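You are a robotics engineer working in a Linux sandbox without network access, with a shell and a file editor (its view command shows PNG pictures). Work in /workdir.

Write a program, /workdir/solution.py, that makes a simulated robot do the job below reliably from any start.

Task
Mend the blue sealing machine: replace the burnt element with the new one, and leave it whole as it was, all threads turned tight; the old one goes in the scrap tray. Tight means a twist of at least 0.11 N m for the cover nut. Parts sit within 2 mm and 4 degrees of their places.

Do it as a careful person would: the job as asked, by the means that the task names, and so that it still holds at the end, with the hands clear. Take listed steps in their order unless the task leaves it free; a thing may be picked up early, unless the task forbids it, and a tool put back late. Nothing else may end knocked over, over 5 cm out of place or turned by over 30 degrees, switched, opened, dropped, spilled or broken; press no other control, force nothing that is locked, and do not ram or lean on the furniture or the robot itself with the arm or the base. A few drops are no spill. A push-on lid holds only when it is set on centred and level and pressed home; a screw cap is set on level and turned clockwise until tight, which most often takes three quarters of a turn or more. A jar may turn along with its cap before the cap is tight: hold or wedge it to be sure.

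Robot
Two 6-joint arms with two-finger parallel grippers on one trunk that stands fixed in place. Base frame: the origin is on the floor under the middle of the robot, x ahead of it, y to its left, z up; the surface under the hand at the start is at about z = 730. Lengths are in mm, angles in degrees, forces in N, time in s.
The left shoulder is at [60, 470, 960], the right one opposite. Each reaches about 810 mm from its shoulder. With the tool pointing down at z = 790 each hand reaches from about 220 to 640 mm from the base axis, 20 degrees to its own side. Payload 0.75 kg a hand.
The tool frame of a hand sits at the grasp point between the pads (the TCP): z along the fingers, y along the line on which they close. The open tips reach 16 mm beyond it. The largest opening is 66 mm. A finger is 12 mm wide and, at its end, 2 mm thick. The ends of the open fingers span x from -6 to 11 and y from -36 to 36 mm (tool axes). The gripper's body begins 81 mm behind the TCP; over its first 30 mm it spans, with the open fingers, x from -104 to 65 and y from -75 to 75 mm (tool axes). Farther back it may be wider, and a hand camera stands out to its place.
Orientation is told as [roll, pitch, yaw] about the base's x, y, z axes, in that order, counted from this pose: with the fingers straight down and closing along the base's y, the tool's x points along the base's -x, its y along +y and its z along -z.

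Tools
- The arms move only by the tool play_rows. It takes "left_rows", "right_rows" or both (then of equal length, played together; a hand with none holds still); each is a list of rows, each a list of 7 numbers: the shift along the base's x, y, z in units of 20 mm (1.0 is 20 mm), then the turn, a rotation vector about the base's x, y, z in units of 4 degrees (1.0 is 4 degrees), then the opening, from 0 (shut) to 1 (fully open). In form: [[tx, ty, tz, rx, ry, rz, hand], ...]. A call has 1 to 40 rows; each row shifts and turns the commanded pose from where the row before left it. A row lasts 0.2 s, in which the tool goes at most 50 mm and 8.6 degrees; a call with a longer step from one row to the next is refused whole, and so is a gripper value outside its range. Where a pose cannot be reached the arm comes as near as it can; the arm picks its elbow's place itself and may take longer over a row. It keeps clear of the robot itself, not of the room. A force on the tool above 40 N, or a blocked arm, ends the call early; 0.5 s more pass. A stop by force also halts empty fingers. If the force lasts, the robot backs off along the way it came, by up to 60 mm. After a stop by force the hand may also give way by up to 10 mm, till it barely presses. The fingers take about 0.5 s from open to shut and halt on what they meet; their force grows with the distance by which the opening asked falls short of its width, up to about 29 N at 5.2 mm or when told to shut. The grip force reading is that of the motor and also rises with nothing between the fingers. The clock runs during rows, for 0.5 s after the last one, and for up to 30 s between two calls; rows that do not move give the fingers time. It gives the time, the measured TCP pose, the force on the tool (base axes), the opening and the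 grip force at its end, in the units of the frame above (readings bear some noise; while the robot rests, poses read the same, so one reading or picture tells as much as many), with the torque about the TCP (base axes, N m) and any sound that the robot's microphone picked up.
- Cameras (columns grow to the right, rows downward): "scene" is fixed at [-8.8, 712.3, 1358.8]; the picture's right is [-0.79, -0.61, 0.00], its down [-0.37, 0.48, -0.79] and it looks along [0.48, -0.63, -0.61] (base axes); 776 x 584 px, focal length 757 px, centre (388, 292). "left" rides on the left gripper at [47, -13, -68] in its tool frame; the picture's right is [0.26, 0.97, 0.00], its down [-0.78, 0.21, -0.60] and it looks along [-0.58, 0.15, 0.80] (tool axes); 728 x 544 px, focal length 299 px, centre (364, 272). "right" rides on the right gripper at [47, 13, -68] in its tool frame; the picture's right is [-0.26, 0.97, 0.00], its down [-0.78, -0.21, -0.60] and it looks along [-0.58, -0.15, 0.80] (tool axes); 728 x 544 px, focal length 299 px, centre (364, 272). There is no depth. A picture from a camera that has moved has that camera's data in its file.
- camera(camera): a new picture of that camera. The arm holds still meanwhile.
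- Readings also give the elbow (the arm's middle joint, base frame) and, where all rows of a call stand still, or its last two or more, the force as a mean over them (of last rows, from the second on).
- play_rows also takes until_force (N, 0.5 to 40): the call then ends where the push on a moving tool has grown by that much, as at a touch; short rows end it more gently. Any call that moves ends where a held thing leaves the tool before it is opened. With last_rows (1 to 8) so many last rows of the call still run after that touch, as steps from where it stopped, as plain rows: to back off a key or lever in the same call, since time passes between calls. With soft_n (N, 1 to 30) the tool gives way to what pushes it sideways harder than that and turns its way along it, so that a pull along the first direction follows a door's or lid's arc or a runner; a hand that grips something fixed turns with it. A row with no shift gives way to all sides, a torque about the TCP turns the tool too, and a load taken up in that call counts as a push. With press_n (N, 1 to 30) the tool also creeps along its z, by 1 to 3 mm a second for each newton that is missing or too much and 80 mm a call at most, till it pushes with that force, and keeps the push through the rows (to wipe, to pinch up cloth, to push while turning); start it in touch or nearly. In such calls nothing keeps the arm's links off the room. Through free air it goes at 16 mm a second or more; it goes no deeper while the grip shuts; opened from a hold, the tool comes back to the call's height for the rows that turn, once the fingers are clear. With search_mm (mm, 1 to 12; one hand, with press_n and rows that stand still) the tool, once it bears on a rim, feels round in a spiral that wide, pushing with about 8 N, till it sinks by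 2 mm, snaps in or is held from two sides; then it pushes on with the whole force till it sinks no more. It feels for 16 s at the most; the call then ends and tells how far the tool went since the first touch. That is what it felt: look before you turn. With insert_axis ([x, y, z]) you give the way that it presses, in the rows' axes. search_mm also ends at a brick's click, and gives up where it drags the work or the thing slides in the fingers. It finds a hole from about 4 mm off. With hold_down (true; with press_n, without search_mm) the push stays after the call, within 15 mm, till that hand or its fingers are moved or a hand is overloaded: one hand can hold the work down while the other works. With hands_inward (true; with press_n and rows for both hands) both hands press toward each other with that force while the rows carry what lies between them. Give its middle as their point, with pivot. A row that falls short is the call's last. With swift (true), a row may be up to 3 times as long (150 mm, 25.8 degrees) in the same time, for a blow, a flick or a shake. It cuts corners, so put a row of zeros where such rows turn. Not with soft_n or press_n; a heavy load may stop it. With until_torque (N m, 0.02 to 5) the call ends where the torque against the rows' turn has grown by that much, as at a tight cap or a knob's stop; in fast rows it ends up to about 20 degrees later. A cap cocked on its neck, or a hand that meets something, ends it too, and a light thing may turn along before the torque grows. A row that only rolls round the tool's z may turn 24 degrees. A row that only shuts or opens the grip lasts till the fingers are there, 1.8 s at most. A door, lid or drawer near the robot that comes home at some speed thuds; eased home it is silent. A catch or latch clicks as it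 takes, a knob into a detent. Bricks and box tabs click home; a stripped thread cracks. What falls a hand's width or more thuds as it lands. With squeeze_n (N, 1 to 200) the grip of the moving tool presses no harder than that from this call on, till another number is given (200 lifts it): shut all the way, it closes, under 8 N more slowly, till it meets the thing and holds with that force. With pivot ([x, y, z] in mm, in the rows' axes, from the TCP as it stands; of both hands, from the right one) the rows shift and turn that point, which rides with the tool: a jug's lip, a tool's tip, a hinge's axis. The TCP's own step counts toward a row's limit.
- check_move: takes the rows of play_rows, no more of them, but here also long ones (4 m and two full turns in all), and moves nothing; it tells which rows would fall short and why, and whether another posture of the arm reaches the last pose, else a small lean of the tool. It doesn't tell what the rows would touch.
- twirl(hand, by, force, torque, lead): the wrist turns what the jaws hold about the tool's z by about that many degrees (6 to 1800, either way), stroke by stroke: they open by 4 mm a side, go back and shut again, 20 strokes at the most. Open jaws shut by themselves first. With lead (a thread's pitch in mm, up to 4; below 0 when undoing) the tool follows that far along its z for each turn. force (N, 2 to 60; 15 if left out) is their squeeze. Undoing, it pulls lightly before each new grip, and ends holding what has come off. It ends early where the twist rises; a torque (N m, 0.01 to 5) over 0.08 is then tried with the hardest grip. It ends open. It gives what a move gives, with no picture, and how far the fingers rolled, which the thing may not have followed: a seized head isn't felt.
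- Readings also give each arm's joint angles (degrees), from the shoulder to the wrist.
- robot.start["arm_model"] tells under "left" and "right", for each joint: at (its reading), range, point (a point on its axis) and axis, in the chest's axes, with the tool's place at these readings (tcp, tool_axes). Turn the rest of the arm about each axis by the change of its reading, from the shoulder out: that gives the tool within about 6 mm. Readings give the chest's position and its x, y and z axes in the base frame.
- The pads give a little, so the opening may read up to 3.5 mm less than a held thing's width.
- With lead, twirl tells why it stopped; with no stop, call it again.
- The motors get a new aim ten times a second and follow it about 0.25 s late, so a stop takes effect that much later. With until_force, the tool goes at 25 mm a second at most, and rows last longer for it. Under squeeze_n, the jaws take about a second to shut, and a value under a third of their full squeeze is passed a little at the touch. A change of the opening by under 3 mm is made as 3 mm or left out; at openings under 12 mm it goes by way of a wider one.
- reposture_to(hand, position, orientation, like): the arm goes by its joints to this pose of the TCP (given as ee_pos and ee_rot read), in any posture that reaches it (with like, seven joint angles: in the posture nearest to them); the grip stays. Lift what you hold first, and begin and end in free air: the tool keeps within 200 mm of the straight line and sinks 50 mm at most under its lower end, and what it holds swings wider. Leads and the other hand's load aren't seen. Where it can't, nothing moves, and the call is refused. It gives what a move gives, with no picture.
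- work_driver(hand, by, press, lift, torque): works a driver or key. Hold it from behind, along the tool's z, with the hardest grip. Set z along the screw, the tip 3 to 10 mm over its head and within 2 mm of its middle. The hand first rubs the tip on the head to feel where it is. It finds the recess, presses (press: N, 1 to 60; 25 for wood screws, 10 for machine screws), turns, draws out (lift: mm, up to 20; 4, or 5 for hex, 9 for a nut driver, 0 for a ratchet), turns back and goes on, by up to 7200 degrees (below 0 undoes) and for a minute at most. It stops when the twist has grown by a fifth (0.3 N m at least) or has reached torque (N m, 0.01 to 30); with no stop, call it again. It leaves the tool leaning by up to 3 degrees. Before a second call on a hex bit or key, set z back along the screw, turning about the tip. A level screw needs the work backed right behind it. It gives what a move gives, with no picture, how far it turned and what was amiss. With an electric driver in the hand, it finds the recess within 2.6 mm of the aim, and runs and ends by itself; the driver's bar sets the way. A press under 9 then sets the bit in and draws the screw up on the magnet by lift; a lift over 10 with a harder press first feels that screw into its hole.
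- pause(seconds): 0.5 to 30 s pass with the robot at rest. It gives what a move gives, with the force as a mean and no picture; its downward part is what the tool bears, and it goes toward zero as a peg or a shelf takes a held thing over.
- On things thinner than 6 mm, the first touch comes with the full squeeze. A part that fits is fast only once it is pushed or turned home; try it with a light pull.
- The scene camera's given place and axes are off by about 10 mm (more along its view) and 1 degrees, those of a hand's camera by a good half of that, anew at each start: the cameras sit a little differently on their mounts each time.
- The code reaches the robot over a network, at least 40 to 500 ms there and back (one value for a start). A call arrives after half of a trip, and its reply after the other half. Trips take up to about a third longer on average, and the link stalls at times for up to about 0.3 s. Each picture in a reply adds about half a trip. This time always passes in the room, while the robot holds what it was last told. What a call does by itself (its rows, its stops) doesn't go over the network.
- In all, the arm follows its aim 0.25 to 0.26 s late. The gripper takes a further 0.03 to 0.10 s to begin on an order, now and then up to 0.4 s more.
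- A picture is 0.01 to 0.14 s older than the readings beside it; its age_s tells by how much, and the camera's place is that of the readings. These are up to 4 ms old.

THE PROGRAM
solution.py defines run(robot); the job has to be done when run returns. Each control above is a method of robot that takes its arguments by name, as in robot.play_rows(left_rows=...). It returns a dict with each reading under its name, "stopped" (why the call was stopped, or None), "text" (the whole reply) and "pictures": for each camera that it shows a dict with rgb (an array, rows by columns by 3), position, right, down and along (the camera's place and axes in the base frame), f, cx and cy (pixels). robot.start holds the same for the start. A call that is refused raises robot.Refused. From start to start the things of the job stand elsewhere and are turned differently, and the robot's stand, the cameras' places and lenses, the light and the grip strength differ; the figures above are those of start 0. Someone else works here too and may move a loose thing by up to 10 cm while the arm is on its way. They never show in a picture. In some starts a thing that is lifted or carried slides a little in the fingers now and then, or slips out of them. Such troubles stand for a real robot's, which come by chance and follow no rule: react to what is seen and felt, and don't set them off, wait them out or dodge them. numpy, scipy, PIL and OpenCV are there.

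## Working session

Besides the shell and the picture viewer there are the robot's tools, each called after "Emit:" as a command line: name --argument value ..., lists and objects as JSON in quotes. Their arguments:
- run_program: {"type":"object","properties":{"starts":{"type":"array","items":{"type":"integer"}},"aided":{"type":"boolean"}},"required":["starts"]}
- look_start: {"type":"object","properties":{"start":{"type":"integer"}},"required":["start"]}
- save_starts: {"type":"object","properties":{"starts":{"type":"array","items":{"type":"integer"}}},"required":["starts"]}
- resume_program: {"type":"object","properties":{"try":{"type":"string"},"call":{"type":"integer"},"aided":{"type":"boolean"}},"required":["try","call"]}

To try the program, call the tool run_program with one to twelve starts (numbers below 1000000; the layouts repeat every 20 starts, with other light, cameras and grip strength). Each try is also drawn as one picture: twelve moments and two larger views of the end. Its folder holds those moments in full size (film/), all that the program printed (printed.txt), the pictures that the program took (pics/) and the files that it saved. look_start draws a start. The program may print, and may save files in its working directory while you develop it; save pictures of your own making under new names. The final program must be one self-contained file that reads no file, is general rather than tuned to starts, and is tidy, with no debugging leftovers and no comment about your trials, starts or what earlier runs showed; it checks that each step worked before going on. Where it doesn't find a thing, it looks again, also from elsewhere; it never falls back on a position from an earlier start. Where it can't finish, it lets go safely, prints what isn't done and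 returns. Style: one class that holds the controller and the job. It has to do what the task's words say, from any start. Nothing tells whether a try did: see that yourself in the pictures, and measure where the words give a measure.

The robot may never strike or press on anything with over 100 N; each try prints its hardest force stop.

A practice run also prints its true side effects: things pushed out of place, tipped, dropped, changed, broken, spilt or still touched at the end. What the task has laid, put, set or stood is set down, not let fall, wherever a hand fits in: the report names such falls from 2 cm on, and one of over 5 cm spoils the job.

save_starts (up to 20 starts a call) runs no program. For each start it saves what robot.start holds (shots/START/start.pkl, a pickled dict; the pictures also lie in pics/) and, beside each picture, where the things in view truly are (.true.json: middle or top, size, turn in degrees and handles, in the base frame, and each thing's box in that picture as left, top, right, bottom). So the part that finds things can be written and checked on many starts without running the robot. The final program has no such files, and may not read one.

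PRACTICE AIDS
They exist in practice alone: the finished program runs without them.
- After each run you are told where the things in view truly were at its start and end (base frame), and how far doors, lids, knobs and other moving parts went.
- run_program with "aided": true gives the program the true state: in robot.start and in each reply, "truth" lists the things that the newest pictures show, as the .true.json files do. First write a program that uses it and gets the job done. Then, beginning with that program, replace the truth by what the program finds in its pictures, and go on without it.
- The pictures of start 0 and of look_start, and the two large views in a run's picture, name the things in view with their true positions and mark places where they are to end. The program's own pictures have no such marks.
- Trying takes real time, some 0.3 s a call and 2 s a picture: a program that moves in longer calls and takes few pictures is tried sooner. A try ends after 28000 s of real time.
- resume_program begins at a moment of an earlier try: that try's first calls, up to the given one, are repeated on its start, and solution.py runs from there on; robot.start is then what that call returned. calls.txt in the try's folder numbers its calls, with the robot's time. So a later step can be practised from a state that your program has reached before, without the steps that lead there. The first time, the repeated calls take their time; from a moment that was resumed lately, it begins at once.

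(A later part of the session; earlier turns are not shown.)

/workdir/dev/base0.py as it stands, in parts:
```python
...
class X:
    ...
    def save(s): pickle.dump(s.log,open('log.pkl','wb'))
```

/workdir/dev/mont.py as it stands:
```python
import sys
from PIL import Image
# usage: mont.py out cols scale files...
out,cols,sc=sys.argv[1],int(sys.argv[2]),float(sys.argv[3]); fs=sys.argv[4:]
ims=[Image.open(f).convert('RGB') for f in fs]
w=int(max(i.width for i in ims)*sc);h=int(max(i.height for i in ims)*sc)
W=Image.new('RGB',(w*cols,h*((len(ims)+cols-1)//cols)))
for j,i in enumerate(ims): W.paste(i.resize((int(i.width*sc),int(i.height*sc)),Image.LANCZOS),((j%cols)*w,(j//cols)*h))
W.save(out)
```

View /tmp/a.png

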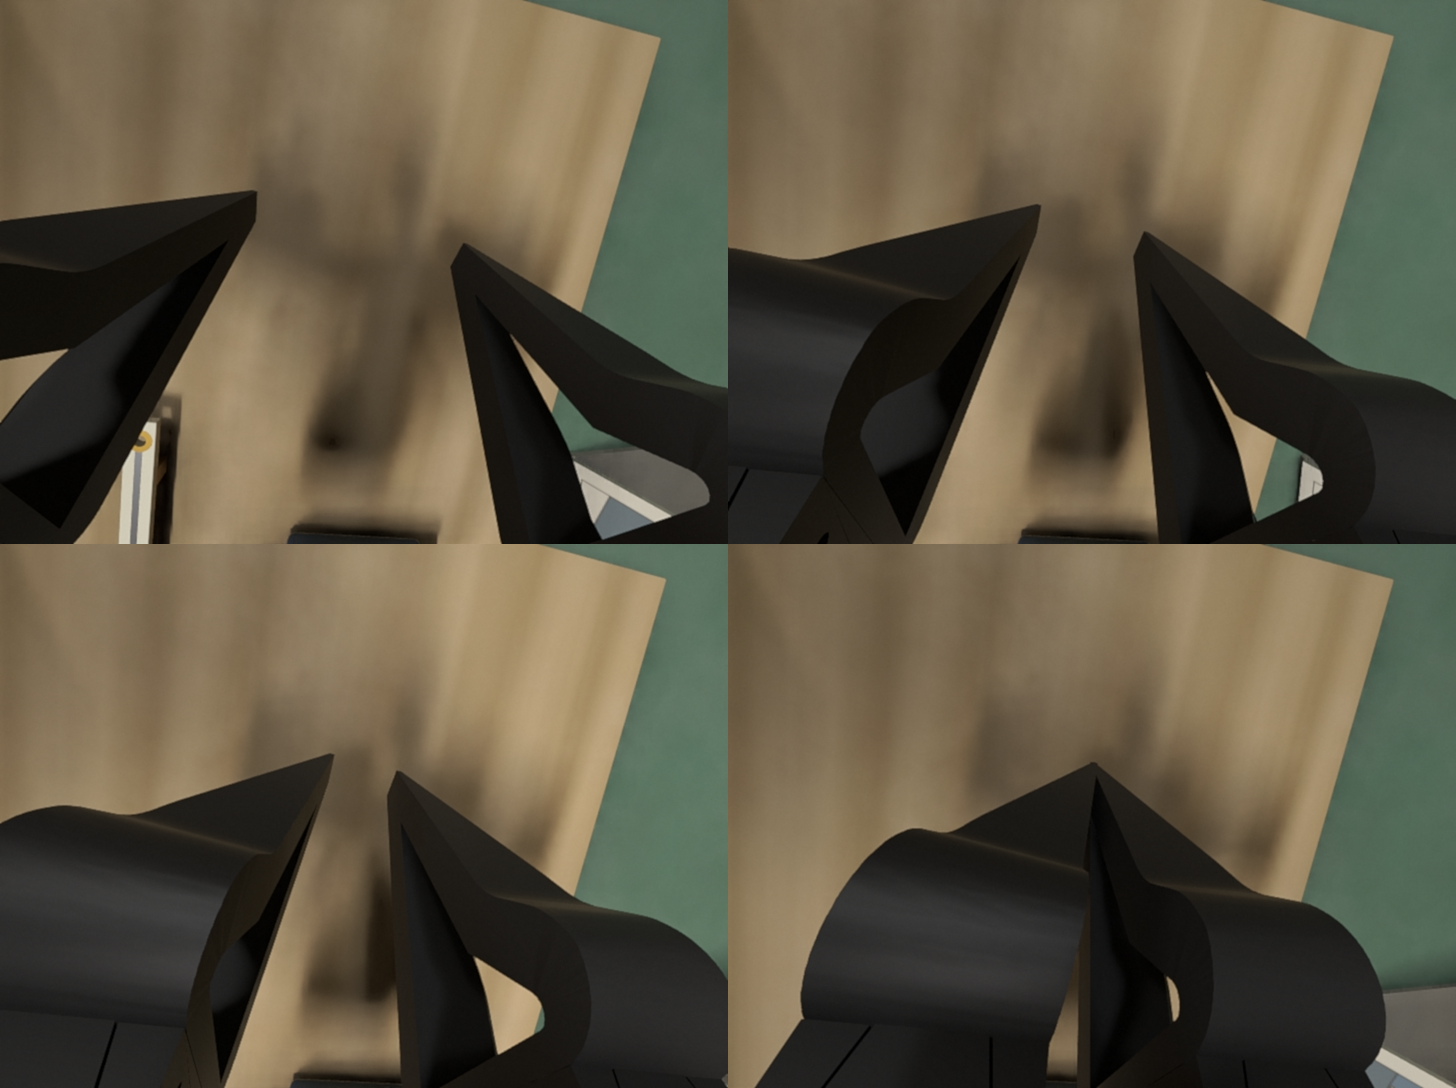

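```bash
cd /workdir; cat > dev/crop.py <<'EOF'
import sys
from PIL import Image
# crop.py out scale file x0 y0 x1 y1 [file x0 y0 x1 y1 ...]
out,sc=sys.argv[1],float(sys.argv[2]);a=sys.argv[3:];ims=[]
for i in range(0,len(a),5):
    im=Image.open(a[i]).convert('RGB').crop(tuple(map(int,a[i+1:i+5])));ims.append(im.resize((int(im.width*sc),int(im.height*sc)),Image.BICUBIC))
W=Image.new('RGB',(sum(i.width for i in ims),max(i.height for i in ims)));x=0
for i in ims: W.paste(i,(x,0));x+=i.width
W.save(out)
EOF
P=runs/003_start0/pics; python3 dev/mont.py /tmp/a.png 2 1 $P/021_left.png $P/025_left.png $P/028_left.png $P/042_left.png
```

```text
(no output)
```

View /tmp/a.png

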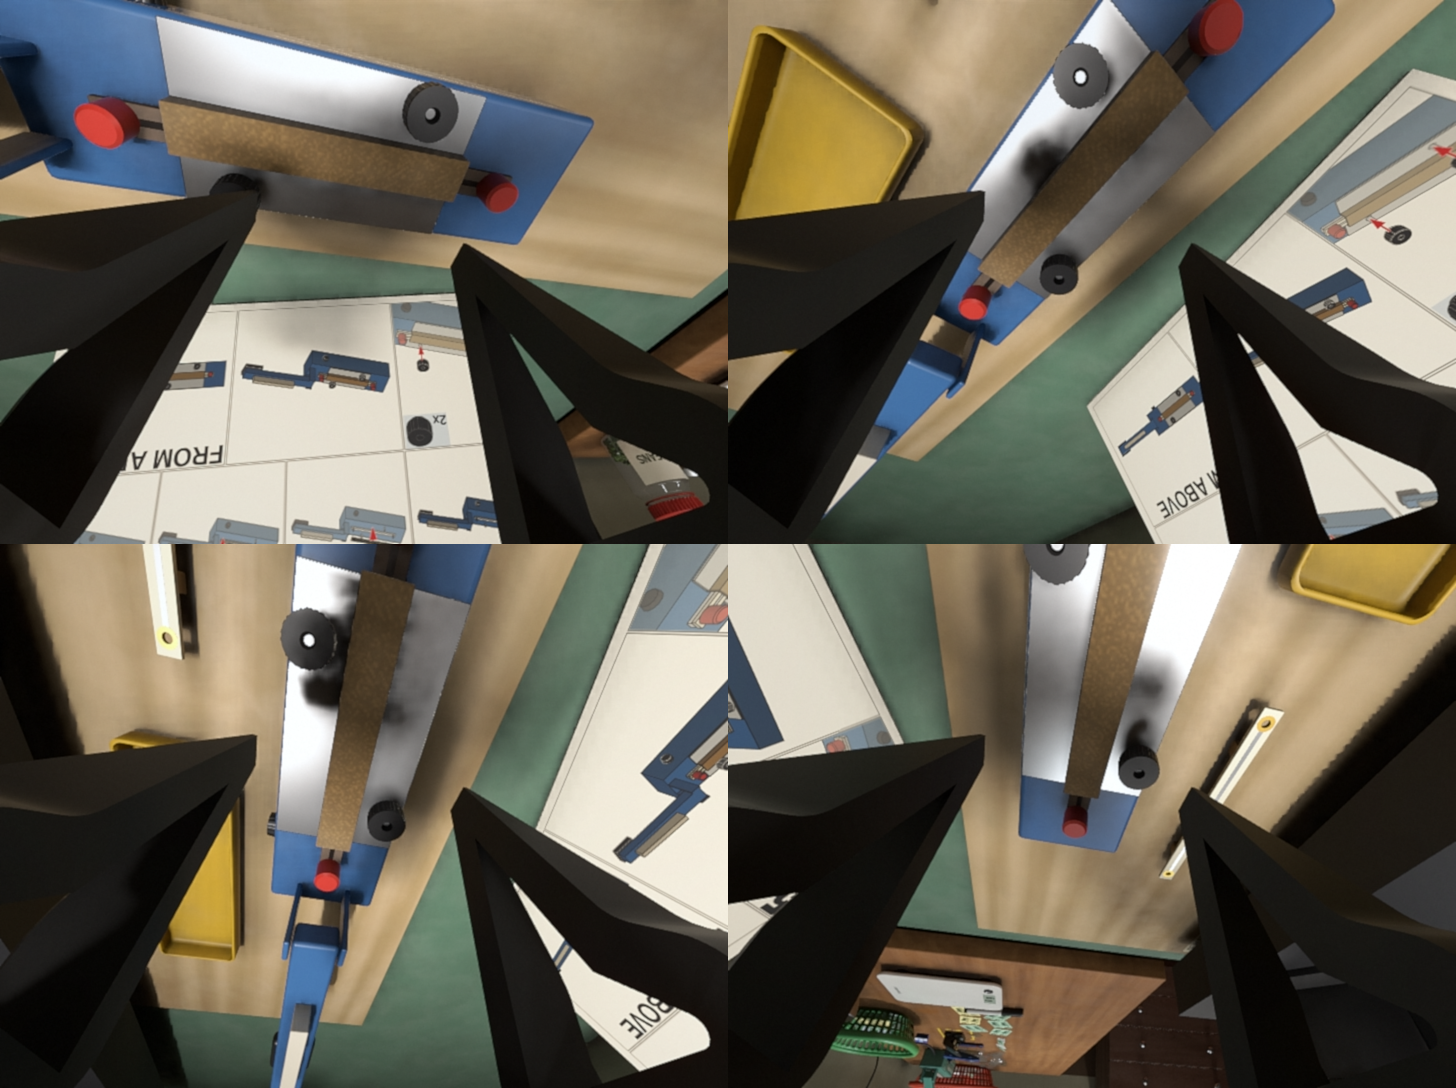

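```bash
cd /workdir; cat > dev/vis.py <<'EOF'
import cv2
import numpy as np
from scipy.spatial import ConvexHull
from scipy.spatial.transform import Rotation


def turn(vector):
    """Rotation matrix of a rotation vector in degrees."""
    return Rotation.from_rotvec(vector, degrees=True).as_matrix()


def turn_vector(matrix):
    return Rotation.from_matrix(matrix).as_rotvec(degrees=True)


def frame(position=(0, 0, 0), axes=None):
    pose = np.eye(4)
    pose[:3, 3] = position
    if axes is not None:
        pose[:3, :3] = axes
    return pose


def nudge(step):
    """Pose of a six-vector: a shift in mm and a rotation vector in degrees."""
    return frame(step[:3], turn(step[3:]))


def as_step(pose):
    return np.r_[pose[:3, 3], turn_vector(pose[:3, :3])]


def inverse(pose):
    return frame(-pose[:3, :3].T @ pose[:3, 3], pose[:3, :3].T)


def apply(pose, points):
    return np.asarray(points, float) @ pose[:3, :3].T + pose[:3, 3]


def unit(vectors):
    return vectors / np.maximum(np.linalg.norm(vectors, axis=-1, keepdims=True), 1e-12)


def solid(corners, colour=None, keep=None, hides=True, spacing=1.5):
    """A convex body: its faces, and points along its edges that may show as its outline."""
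    corners = np.asarray(corners, float)
    hull = ConvexHull(corners)
    samples = []
    for face, neighbours in enumerate(hull.neighbors):
        for k, other in enumerate(neighbours):
            first, second = hull.equations[face, :3], hull.equations[other, :3]
            if other < face or first @ second > 1 - 1e-7:
                continue
            a, b = corners[np.delete(hull.simplices[face], k)]
            length = np.linalg.norm(b - a)
            count = int(np.ceil(length / spacing))
            for t in (np.arange(count) + 0.5) / count:
                samples.append([*(a + t * (b - a)), *((b - a) / length), *first, *second, length / count / spacing])
    samples = np.array(samples)
    samples = samples[samples[:, 12] > 0.05]
    if keep is not None:
        samples = samples[keep(*samples[:, :3].T)]
    return {"planes": np.unique(hull.equations.round(6), axis=0), "samples": samples,
            "colour": colour, "hides": hides}


def box(low, high, radius=0.0):
    low, high = np.array(low, float) + radius, np.array(high, float) - radius
    arc = np.radians(np.linspace(0, 90, 5))
    octant = np.array([[np.cos(a) * np.cos(b), np.sin(a) * np.cos(b), np.sin(b)] for a in arc for b in arc])
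    signs = np.array([[x, y, z] for x in (-1, 1) for y in (-1, 1) for z in (-1, 1)])
    points = [np.where(sign < 0, low, high) + radius * octant * sign for sign in signs]
    return np.unique(np.vstack(points).round(6), axis=0)


def lathe(profile, at=(0, 0), sides=40):
    angles = np.arange(sides) * 2 * np.pi / sides
    return [[at[0] + r * np.cos(a), at[1] + r * np.sin(a), z] for r, z in profile for a in angles]


def project(view, points):
    return points[..., :2] / np.maximum(points[..., 2:], 1e-3) * view["f"] + view["centre"]


def rays(view, pixels):
    flat = (np.asarray(pixels, float) - view["centre"]) / view["f"]
    return np.concatenate([flat, np.ones_like(flat[..., :1])], axis=-1)


def hidden(shape, pose, points):
    """Which of the points (camera frame) lie behind or within the shape."""
    back = inverse(pose)
    eye, normals, offsets = back[:3, 3], shape["planes"][:, :3], shape["planes"][:, 3]
    rate = (apply(back, points) - eye) @ normals.T
    rate[np.abs(rate) < 1e-9] = 1e-9
    cross = -(normals @ eye + offsets) / rate
    enter = np.where(rate < 0, cross, 0).max(axis=1)
    leave = np.where(rate > 0, cross, 1).min(axis=1)
    return np.maximum(enter, 0) < np.minimum(leave, 1)


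def outline(view, shape, pose, scene):
    """The visible outline of a shape: body points, pixels, outward normals and weights."""
    s = shape["samples"]
    sight = inverse(pose)[:3, 3] - s[:, :3]
    s = s[((s[:, 6:9] * sight).sum(1) > 0) != ((s[:, 9:12] * sight).sum(1) > 0)]
    points = apply(pose, s[:, :3])
    pixels = project(view, points)
    inside = (points[:, 2] > 10) & (pixels > 5).all(1) & (pixels < view["size"] - 6).all(1)
    s, points, pixels = s[inside], points[inside], pixels[inside]
    along = project(view, points + 0.1 * s[:, 3:6] @ pose[:3, :3].T) - pixels
    normals = unit(along[:, ::-1] * [1, -1])
    plane = np.cross(points, s[:, 3:6] @ pose[:3, :3].T)
    plane *= np.sign((plane * ((s[:, 6:9] + s[:, 9:12]) @ pose[:3, :3].T)).sum(1))[:, None]
    normals *= np.sign((normals * plane[:, :2]).sum(1))[:, None]
    weights = s[:, 12] * np.minimum(np.linalg.norm(along, axis=1) * 4, 1)
    seen = np.ones(len(s), bool)
    for side in (-3, 3):
        probes = rays(view, pixels + side * normals) * (points[:, 2:] * 0.975 - 1)
        for other, other_pose in scene:
            if other is not shape and other["hides"] and seen.any():
                seen[seen] = ~hidden(other, other_pose, probes[seen])
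    return s[seen, :3], pixels[seen], normals[seen], weights[seen]


def shade(rgb, colour):
    """How much pixels look like a colour; a step of 1 is a clear edge."""
    r, g, b = np.moveaxis(rgb, -1, 0)
    total = r + g + b + 25
    if colour == "blue":
        return np.clip((b - r) / total / 0.2, -0.1, 1)
    if colour == "red":
        return np.clip(((r - g) / total - 0.12) / 0.16, 0, 1)
    if colour == "yellow":
        return np.clip(((g - b) / total - 0.09) / 0.1, 0, 1)
    if colour == "brown":
        return np.clip((r - b) / total / 0.13, 0, 1)
    if colour == "dark":
        return -np.log(total + 40) / 0.6
    if colour == "light":
        return np.log(b + 15) / 0.4
    return 1 - shade(rgb, colour[4:])


def find_edges(view, pixels, normals, colour, reach):
    """Distance along each normal to the edge of the colour, and how clear that edge is."""
    steps = np.arange(-2 * reach - 8, 2 * reach + 9) / 2
    across = normals[:, ::-1] * [1, -1]
    grid = (pixels[:, None] + steps[None, :, None] * normals[:, None]).astype(np.float32)
    profile = sum(cv2.remap(view["rgb"], grid + (side * across[:, None]).astype(np.float32), None,
                            cv2.INTER_LINEAR, borderMode=cv2.BORDER_REPLICATE) for side in (-1, 0, 1)) / 3
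    sums = np.cumsum(shade(profile, colour), axis=1)
    middle = np.arange(8, len(steps) - 8)
    drop = (sums[:, middle - 1] - sums[:, middle - 6] - sums[:, middle + 5] + sums[:, middle]) / 5
    best = np.argmax(drop * np.exp(-0.5 * (steps[middle] / (1.2 * reach)) ** 2), axis=1)
    rows = np.arange(len(pixels))[:, None]
    clear = drop[rows[:, 0], best]
    at = middle[best]
    for _ in range(2):
        window = profile[rows, at[:, None] + np.arange(-4, 5)]
        change = np.diff(window, axis=1)
        rate = np.maximum((change * (window[:, -1:] - window[:, :1])).sum(2), 0) ** 2 + 1e-9
        offsets = steps[at] + (rate * np.arange(-3.5, 4)).sum(1) / rate.sum(1) / 2
        at = np.clip(np.rint((offsets - steps[0]) * 2).astype(int), 4, len(steps) - 5)
    return offsets, np.clip((clear - 0.2) / 0.4, 0, 1)
EOF
cat > dev/tools.py <<'EOF'
import sys,pickle,json,glob
sys.path.insert(0,'/workdir/dev')
from vis import *
from PIL import Image
np.set_printoptions(precision=2,suppress=True,linewidth=200)
R0=np.diag([-1.,1.,-1.])
def rpy(r): return Rotation.from_euler('xyz',r,degrees=True).as_matrix()@R0
def mkview(c,reading=None,h=None):
    v={'rgb':c['rgb'].astype(np.float32),'f':c['f'],'centre':np.array([c['cx'],c['cy']])-0.5,'size':np.array(c['rgb'].shape[1::-1]),
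       'pose':frame(c['position'],Rotation.from_matrix(np.array([c['right'],c['down'],c['along']]).T).as_matrix())}
    if reading is not None:
        v['tool']=frame(reading[h+'_ee_pos'],rpy(reading[h+'_ee_rot'])); v['width']=reading[h+'_width']; v['q']=np.array(reading[h+'_joint angles'])[[0,1,3,4,5,6]]; v['hand']=h
    return v
def views(run):
    L=pickle.load(open(f'/workdir/runs/{run}/log.pkl','rb')); out=[]
    for n,k,o in L:
        if n!='camera': l=o; continue
        h=k['camera']; out.append(mkview(o['pictures'][h],l if h!='scene' else None,h))
    return out
def draw(v,scene,sc=2,crop=None,edges=0):
    im=cv2.resize(v['rgb'],None,fx=sc,fy=sc,interpolation=cv2.INTER_CUBIC).clip(0,255).astype(np.uint8)
    for sh,T in scene:
        _,px,n,w=outline(v,sh,T,scene)
        for p in px: cv2.circle(im,tuple(np.rint(((p+.5)*sc-.5)*16).astype(int)),12,(0,255,0) if sh['colour'] else (255,255,0),-1,cv2.LINE_AA,4)
        if edges and sh['colour'] and len(px):
            o,c=find_edges(v,px,n,sh['colour'],edges)
            for p in (px+n*o[:,None])[c>.3]: cv2.circle(im,tuple(np.rint(((p+.5)*sc-.5)*16).astype(int)),10,(255,0,255),-1,cv2.LINE_AA,4)
    if crop: im=im[int(crop[1]*sc):int(crop[3]*sc),int(crop[0]*sc):int(crop[2]*sc)]
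    return im
def save(ims,cols=1,f='/tmp/a.png'):
    h=max(i.shape[0] for i in ims);w=max(i.shape[1] for i in ims)
    W=np.zeros((h*((len(ims)+cols-1)//cols),w*cols,3),np.uint8)
    for j,i in enumerate(ims): W[j//cols*h:j//cols*h+i.shape[0],j%cols*w:j%cols*w+i.shape[1]]=i
    Image.fromarray(W).save(f)
def fit1(v,shapes,T,others=(),sig=(10,10,10,4,4,4),reaches=(24,16,10,6,4,3,3),about=None):
    """T: cam<-body. perturb in the camera frame"""
    T0=T.copy(); x=np.zeros(6); sig=np.array(sig,float)
    P=lambda x: nudge(x)@T0
    for reach in reaches:
        T=P(x); scene=[(s,T) for s in shapes]+list(others); D=[]
        for s in shapes:
            if not s['colour']: continue
            b,px,n,w=outline(v,s,T,scene)
            if not len(b): continue
            o,c=find_edges(v,px,n,s['colour'],reach); D.append((b,px+n*o[:,None],n,w*c))
        b,t,n,w=[np.concatenate(a) for a in zip(*D)]
        res=lambda x:((project(v,apply(P(x),b))-t)*n).sum(1)
        for it in range(4):
            r=res(x); J=np.array([(res(x+e*1e-3)-r)/1e-3 for e in np.eye(6)]).T
            sc=max(.5,reach/5); ww=w/(1+(r/sc)**2)**2/sc**2/4
            H=J.T@(J*ww[:,None])+np.diag(sig**-2); x=x-np.linalg.solve(H,J.T@(ww*r)+x/sig**2)
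    r=res(x); good=abs(r)<1
    return P(x),dict(rms=np.sqrt((w*r*r*good).sum()/(w*good).sum()),inl=(w*good).sum()/w.sum(),n=w.sum(),sd=np.sqrt(np.diag(np.linalg.inv(H))))
EOF
cat > /tmp/t.py <<'EOF'
import sys;sys.path.insert(0,'dev')
from tools import *
V=views('003_start0')
M=[solid(box([-40,-135,740],[40,135,797],4),'blue',keep=lambda x,y,z:z>748),
 solid(box([-38,-70,797],[38,70,799])),solid(box([-10,-70,799],[10,70,810])),
 solid(box([-20,-135,797],[20,-115,848])),solid(box([-16,-380,825],[16,-115,850])),
 solid(box([-7,-98,797],[7,98,807]))]
for y in (-88,88): M.append(solid(lathe([(8,807),(8,821),(7,822)],(0,y)),'red'))
for a in ((-28,42),(28,-42)): M.append(solid(lathe([(11,799),(11,815)],a),'dark'))
ims=[]
for i in (5,8):
    v=V[i]; T=inverse(v['pose'])@frame([380,190,0])
    T2,info=fit1(v,M,T); print(info, as_step(T@inverse(T2)))
    ims.append(draw(v,[(s,T2) for s in M],2,(0,0,728,380)))
save(ims)
EOF
time python3 /tmp/t.py
```

```text
{'rms': np.float64(0.5458741103829396), 'inl': np.float64(0.507047698695238), 'n': np.float64(57.98683657154297), 'sd': array([3.65, 5.05, 2.12, 1.99, 1.02, 0.42])} [ 1.95 -1.29  1.71 -2.01 -0.28  2.81]
{'rms': np.float64(0.5432209161914299), 'inl': np.float64(0.5761018988106112), 'n': np.float64(51.762482593130294), 'sd': array([2.29, 4.4 , 1.42, 1.34, 0.66, 0.57])} [ 3.39 -0.2   4.36  0.87  0.15  0.72]
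real	0m2.404s
user	0m2.076s
sys	0m0.359s
```

View /tmp/a.png

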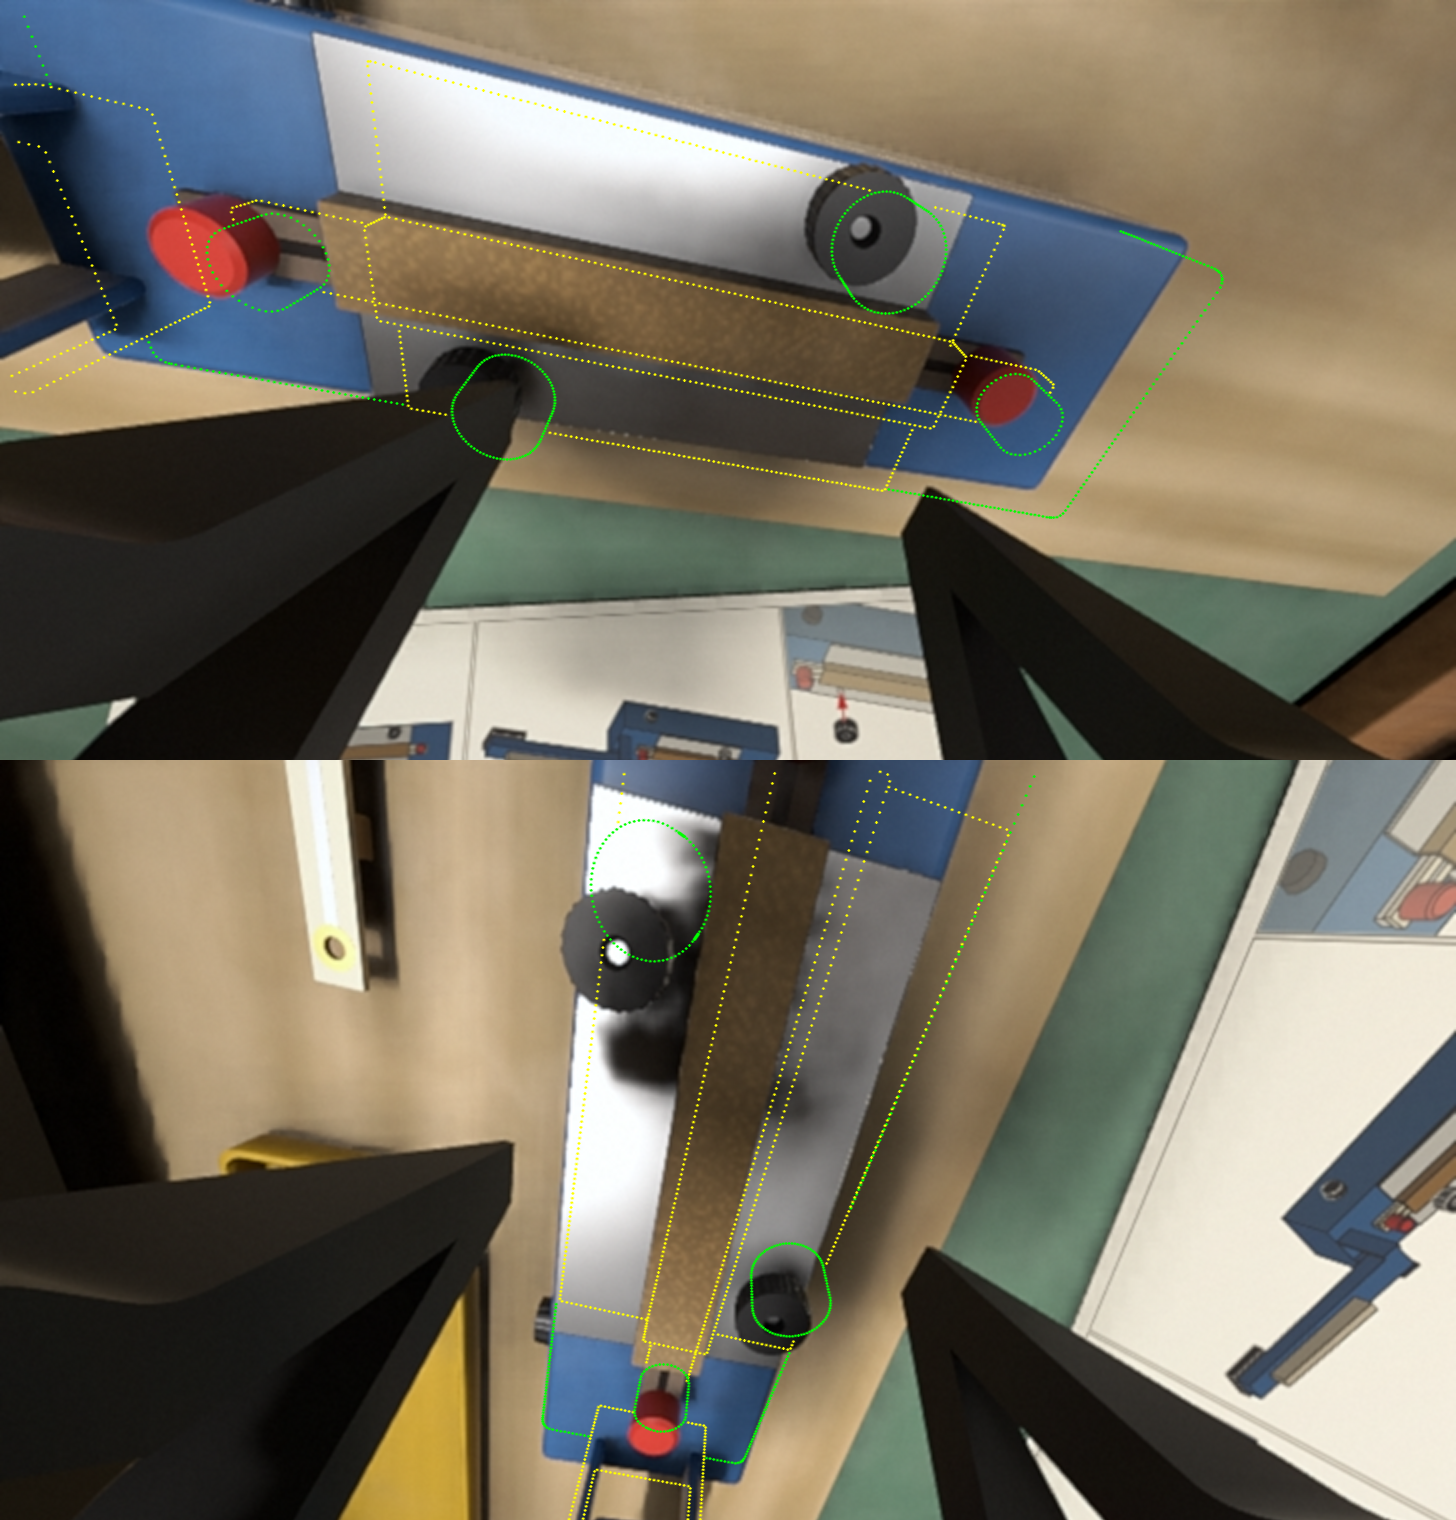

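```bash
cd /workdir; cat >> dev/tools.py <<'EOF'
def coarse(v,shapes,T,others=(),span=10,cols=('blue','red')):
    scene=[(s,T) for s in shapes]+list(others)
    maps={c:cv2.GaussianBlur(shade(v['rgb'],c),(0,0),3) for c in cols}
    D=[(s['colour'],)+outline(v,s,T,scene) for s in shapes if s['colour'] in cols]
    g=np.arange(-span,span+.1,1.); G=np.array([[a,b,c] for a in g for b in g for c in (-6,-3,0,3,6)]); Rs=turn(G); score=np.zeros(len(G))
    for c,b,px,n,w in D:
        if not len(b): continue
        k=slice(None,None,3)
        for sg in (1,-1):
            p=project(v,np.einsum('gij,nj->gni',Rs,rays(v,px[k]-sg*5*n[k]))).astype(np.float32)
            score+=sg*cv2.remap(maps[c],p,None,cv2.INTER_LINEAR,borderMode=cv2.BORDER_REPLICATE)@w[k]*(2 if c=='red' else 1)
    return frame(axes=Rs[score.argmax()])@T
EOF
sed -i 's|ww=w/(1+(r/sc)\*\*2)\*\*2/sc\*\*2/4|ww=w/(1+(r/sc)**2)**1.5/sc|; s|sc=max(.5,reach/5)|sc=max(.7,reach/3)|' dev/tools.py
sed -i "s|    T2,info=fit1(v,M,T)|    T2,info=fit1(v,M,coarse(v,M,T),reaches=(16,12,8,6,4,3,3))|" /tmp/t.py; time python3 /tmp/t.py
```

```text
{'rms': np.float64(0.34783496688815824), 'inl': np.float64(0.802519149858181), 'n': np.float64(261.442611318538), 'sd': array([0.28, 0.37, 0.14, 0.13, 0.07, 0.04])} [ 1.74  1.18  3.02 -2.98  1.65  4.89]
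{'rms': np.float64(0.3872481384310373), 'inl': np.float64(0.8909320677892514), 'n': np.float64(157.67436237779327), 'sd': array([0.75, 0.55, 0.2 , 0.17, 0.23, 0.15])} [ 8.75  2.28 -2.72  3.67 -0.13  3.57]
real	0m2.335s
user	0m2.214s
sys	0m0.309s
```

View /tmp/a.png

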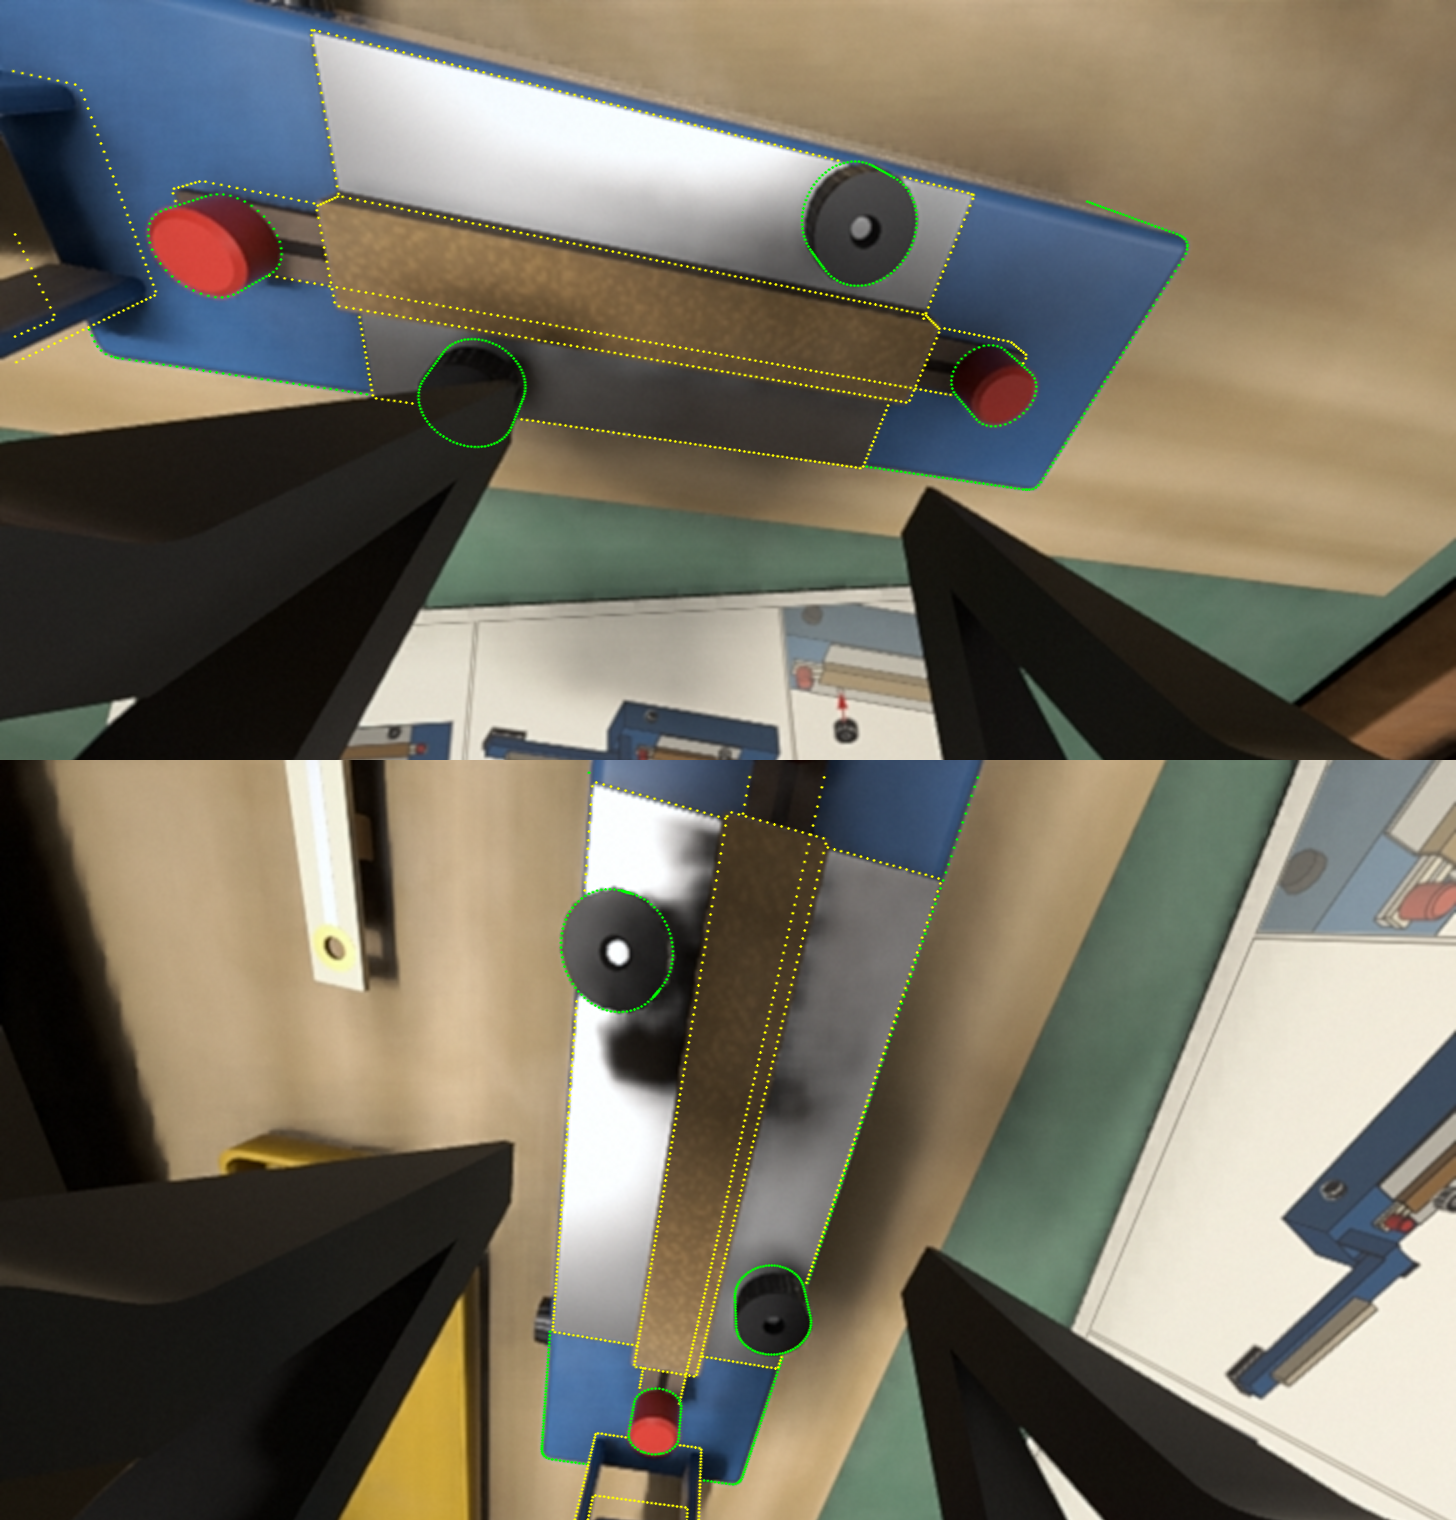

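```bash
cd /workdir; cat > dev/fingerfit.py <<'EOF'
import sys;sys.path.insert(0,'dev')
from tools import *
from scipy.optimize import least_squares
from scipy.sparse import lil_matrix
def nominal(h):
    s=1 if h=='left' else -1
    return frame([47.5,-12.5*s,-68],Rotation.from_euler('ZYX',[90-14.85*s,0,-36.62],degrees=True).as_matrix())
ZB=-14.
def verts(g,side,w):
    # g: tip z, tip inner x lo/hi, tip t, tip outer lo/hi, base inner lo/hi, base T, base outer lo/hi, gap
    z,a1,a2,t,d1,d2,b1,b2,T,c1,c2,gap=g
    v=np.array([[a1,0,z],[a2,0,z],[d2,t,z],[d1,t,z],[b1,0,ZB],[b2,0,ZB],[c2,T,ZB],[c1,T,ZB]])
    v[:,1]=side*(v[:,1]+w/2+gap); return v
E=[(0,1),(1,2),(2,3),(3,0),(0,4),(1,5),(2,6),(3,7)]
g0=np.array([16,-6,6,2,-6,6,-10,10,14,-10,10,0.])
groups=[]
for r in ['003_start0','003_start7','003_start4']:
    V=views(r); groups.append([V[i] for i in (0,1,2,3)])
for i in range(20):
    s=pickle.load(open(f'shots/{i}/start.pkl','rb'))
    for h in ('left','right'): groups.append([mkview(s['pictures'][h],s,h)])
def tipmask(v):
    return (cv2.GaussianBlur(v['rgb'].sum(2),(0,0),1)<130)
G=np.array([g0,g0]); X=np.zeros((len(groups),6)); sig=np.array([3,3,3,.5,.5,.5])
def assoc(v,Tc,G,reach):
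    out=[]
    for k,side in enumerate((-1,1)):
        P=project(v,apply(Tc,verts(G[k],side,v['width'])))
        hull=cv2.convexHull(P.astype(np.float32),returnPoints=False).ravel().tolist(); cen=P.mean(0)
        for a,b in zip(hull,hull[1:]+hull[:1]):
            if (a,b) not in E and (b,a) not in E: continue
            L=np.linalg.norm(P[a]-P[b])
            if L<8: continue
            t=np.arange(3,L-2,3)/L; px=P[a]+t[:,None]*(P[b]-P[a]); n=unit((P[b]-P[a])[::-1]*[1,-1]); n*=np.sign(n@(P[a]-cen)); n=np.tile(n,(len(t),1))
            o,c=find_edges(v,px,n,'dark',reach); ok=c>.5
            if ok.sum()>1: out.append((k,a,b,(px+n*o[:,None])[ok]))
    return out
def resid(v,Tc,G,A):
    P=[project(v,apply(Tc,verts(G[k],s,v['width']))) for k,s in enumerate((-1,1))]
    return np.concatenate([np.zeros(0)]+[(q-P[k][a])@unit((P[k][b]-P[k][a])[::-1]*[1,-1]) for k,a,b,q in A])
cam=lambda g,x: inverse(nominal(g[0]['hand'])@nudge(x))
for rnd,reach in enumerate((30,30,24,20,14,10,6,4,3,3)):
    AS=[[assoc(v,cam(g,x),G,reach) for v in g] for g,x in zip(groups,X)]
    sc=max(.5,reach/4)
    for it in range(3):
        N=24+6*len(groups);H=np.zeros((N,N));B=np.zeros(N); allr=[]
        for i,g in enumerate(groups):
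            f=lambda p: np.concatenate([resid(v,cam(g,p[24:]),p[:24].reshape(2,12),A) for v,A in zip(g,AS[i])])
            p=np.r_[G.ravel(),X[i]]; r=f(p); J=np.array([(f(p+e*1e-3)-r)/1e-3 for e in np.eye(30)]).T
            w=1/(1+(r/sc)**2)**1.5/sc/2; idx=np.r_[0:24,24+6*i:30+6*i]
            H[np.ix_(idx,idx)]+=J.T@(J*w[:,None]);B[idx]+=J.T@(w*r); allr.append(r)
        gs=np.array([.05,3,3,1,3,3,5,5,8,5,5,1]*2)*(1 if rnd>0 else .1); S=np.r_[gs,np.tile(sig,len(groups))]
        d=np.linalg.solve(H+np.diag(S**-2),B+np.r_[(G-g0).ravel(),X.ravel()]/S**2)
        G=G-d[:24].reshape(2,12);X=X-d[24:].reshape(-1,6)
    r=np.concatenate(allr);print(reach,len(r),np.median(abs(r)),(abs(r)<1).mean())
print(G);print(X.mean(0),X.std(0));print(X[:3]);print([X[3+2*i+h] for i,h in ((0,0),(7,1),(4,0))])
print([round(float((abs(r)<1).mean()),2) for r in allr])
pickle.dump((G,X),open('/tmp/fing.pkl','wb'))
ims=[]
for gi,vi in ((0,0),(0,3),(1,0),(1,3)):
    v=groups[gi][vi];T=cam(groups[gi],X[gi]); ims.append(draw(v,[(solid(verts(G[k],s,v['width']),'dark'),T) for k,s in enumerate((-1,1))],1.5,(130,160,600,400)))
save(ims,2)
EOF
time python3 dev/fingerfit.py
```

```text
30 6656 0.6258303527367939 0.6237980769230769
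30 4558 0.4991497277151764 0.7336551118911804
24 4154 0.2849024778494993 0.8334135772749157
20 3979 0.26092619925637345 0.8607690374465946
14 6190 0.27194864213464087 0.8707592891760905
10 4234 0.13561327738271112 0.9506376948512045
6 5440 0.13612020685081178 0.939889705882353
4 5004 0.11051521932353199 0.9518385291766587
3 5382 0.11405740152745183 0.9479747305834262
3 5290 0.10840412491424647 0.9525519848771267
[[ 16.    -3.16   6.55   1.63  -6.     6.96  -5.93   9.2   13.97 -10.    13.26  -0.32]
 [ 16.    -3.05   5.65   1.28  -7.     7.13  -5.72   7.03  13.72 -10.    13.42   0.63]]
[ 0.06  0.24  0.31 -0.01 -0.05  0.01] [2.93 2.72 5.74 0.3  0.39 0.36]
[[ 1.96 -0.13 -0.34 -0.41 -0.14 -0.51]
 [ 1.03 -0.97 -1.13  0.56  0.23 -0.39]
 [ 4.22 -0.11  8.53 -0.09 -0.11  0.15]]
[array([ 1.75, -0.21, -0.37, -0.44,  0.01, -0.5 ]), array([ 1.05, -1.21, -0.95,  0.43,  0.2 , -0.37]), array([ 2.99, -0.29,  7.69, -0.38,  0.64,  0.21])]
[0.92, 0.92, 0.89, 1.0, 1.0, 1.0, 1.0, 1.0, 0.99, 0.99, 0.95, 0.89, 0.96, 0.88, 1.0, 0.92, 1.0, 0.95, 0.98, 1.0, 0.94, 1.0, 1.0, 0.73, 0.99, 0.84, 1.0, 0.44, 1.0, 1.0, 0.94, 0.98, 0.98, 1.0, 1.0, 0.87, 0.94, 0.91, 0.98, 1.0, 1.0, 1.0, 1.0]
real	0m9.116s
user	0m8.226s
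sys	0m0.761s
```

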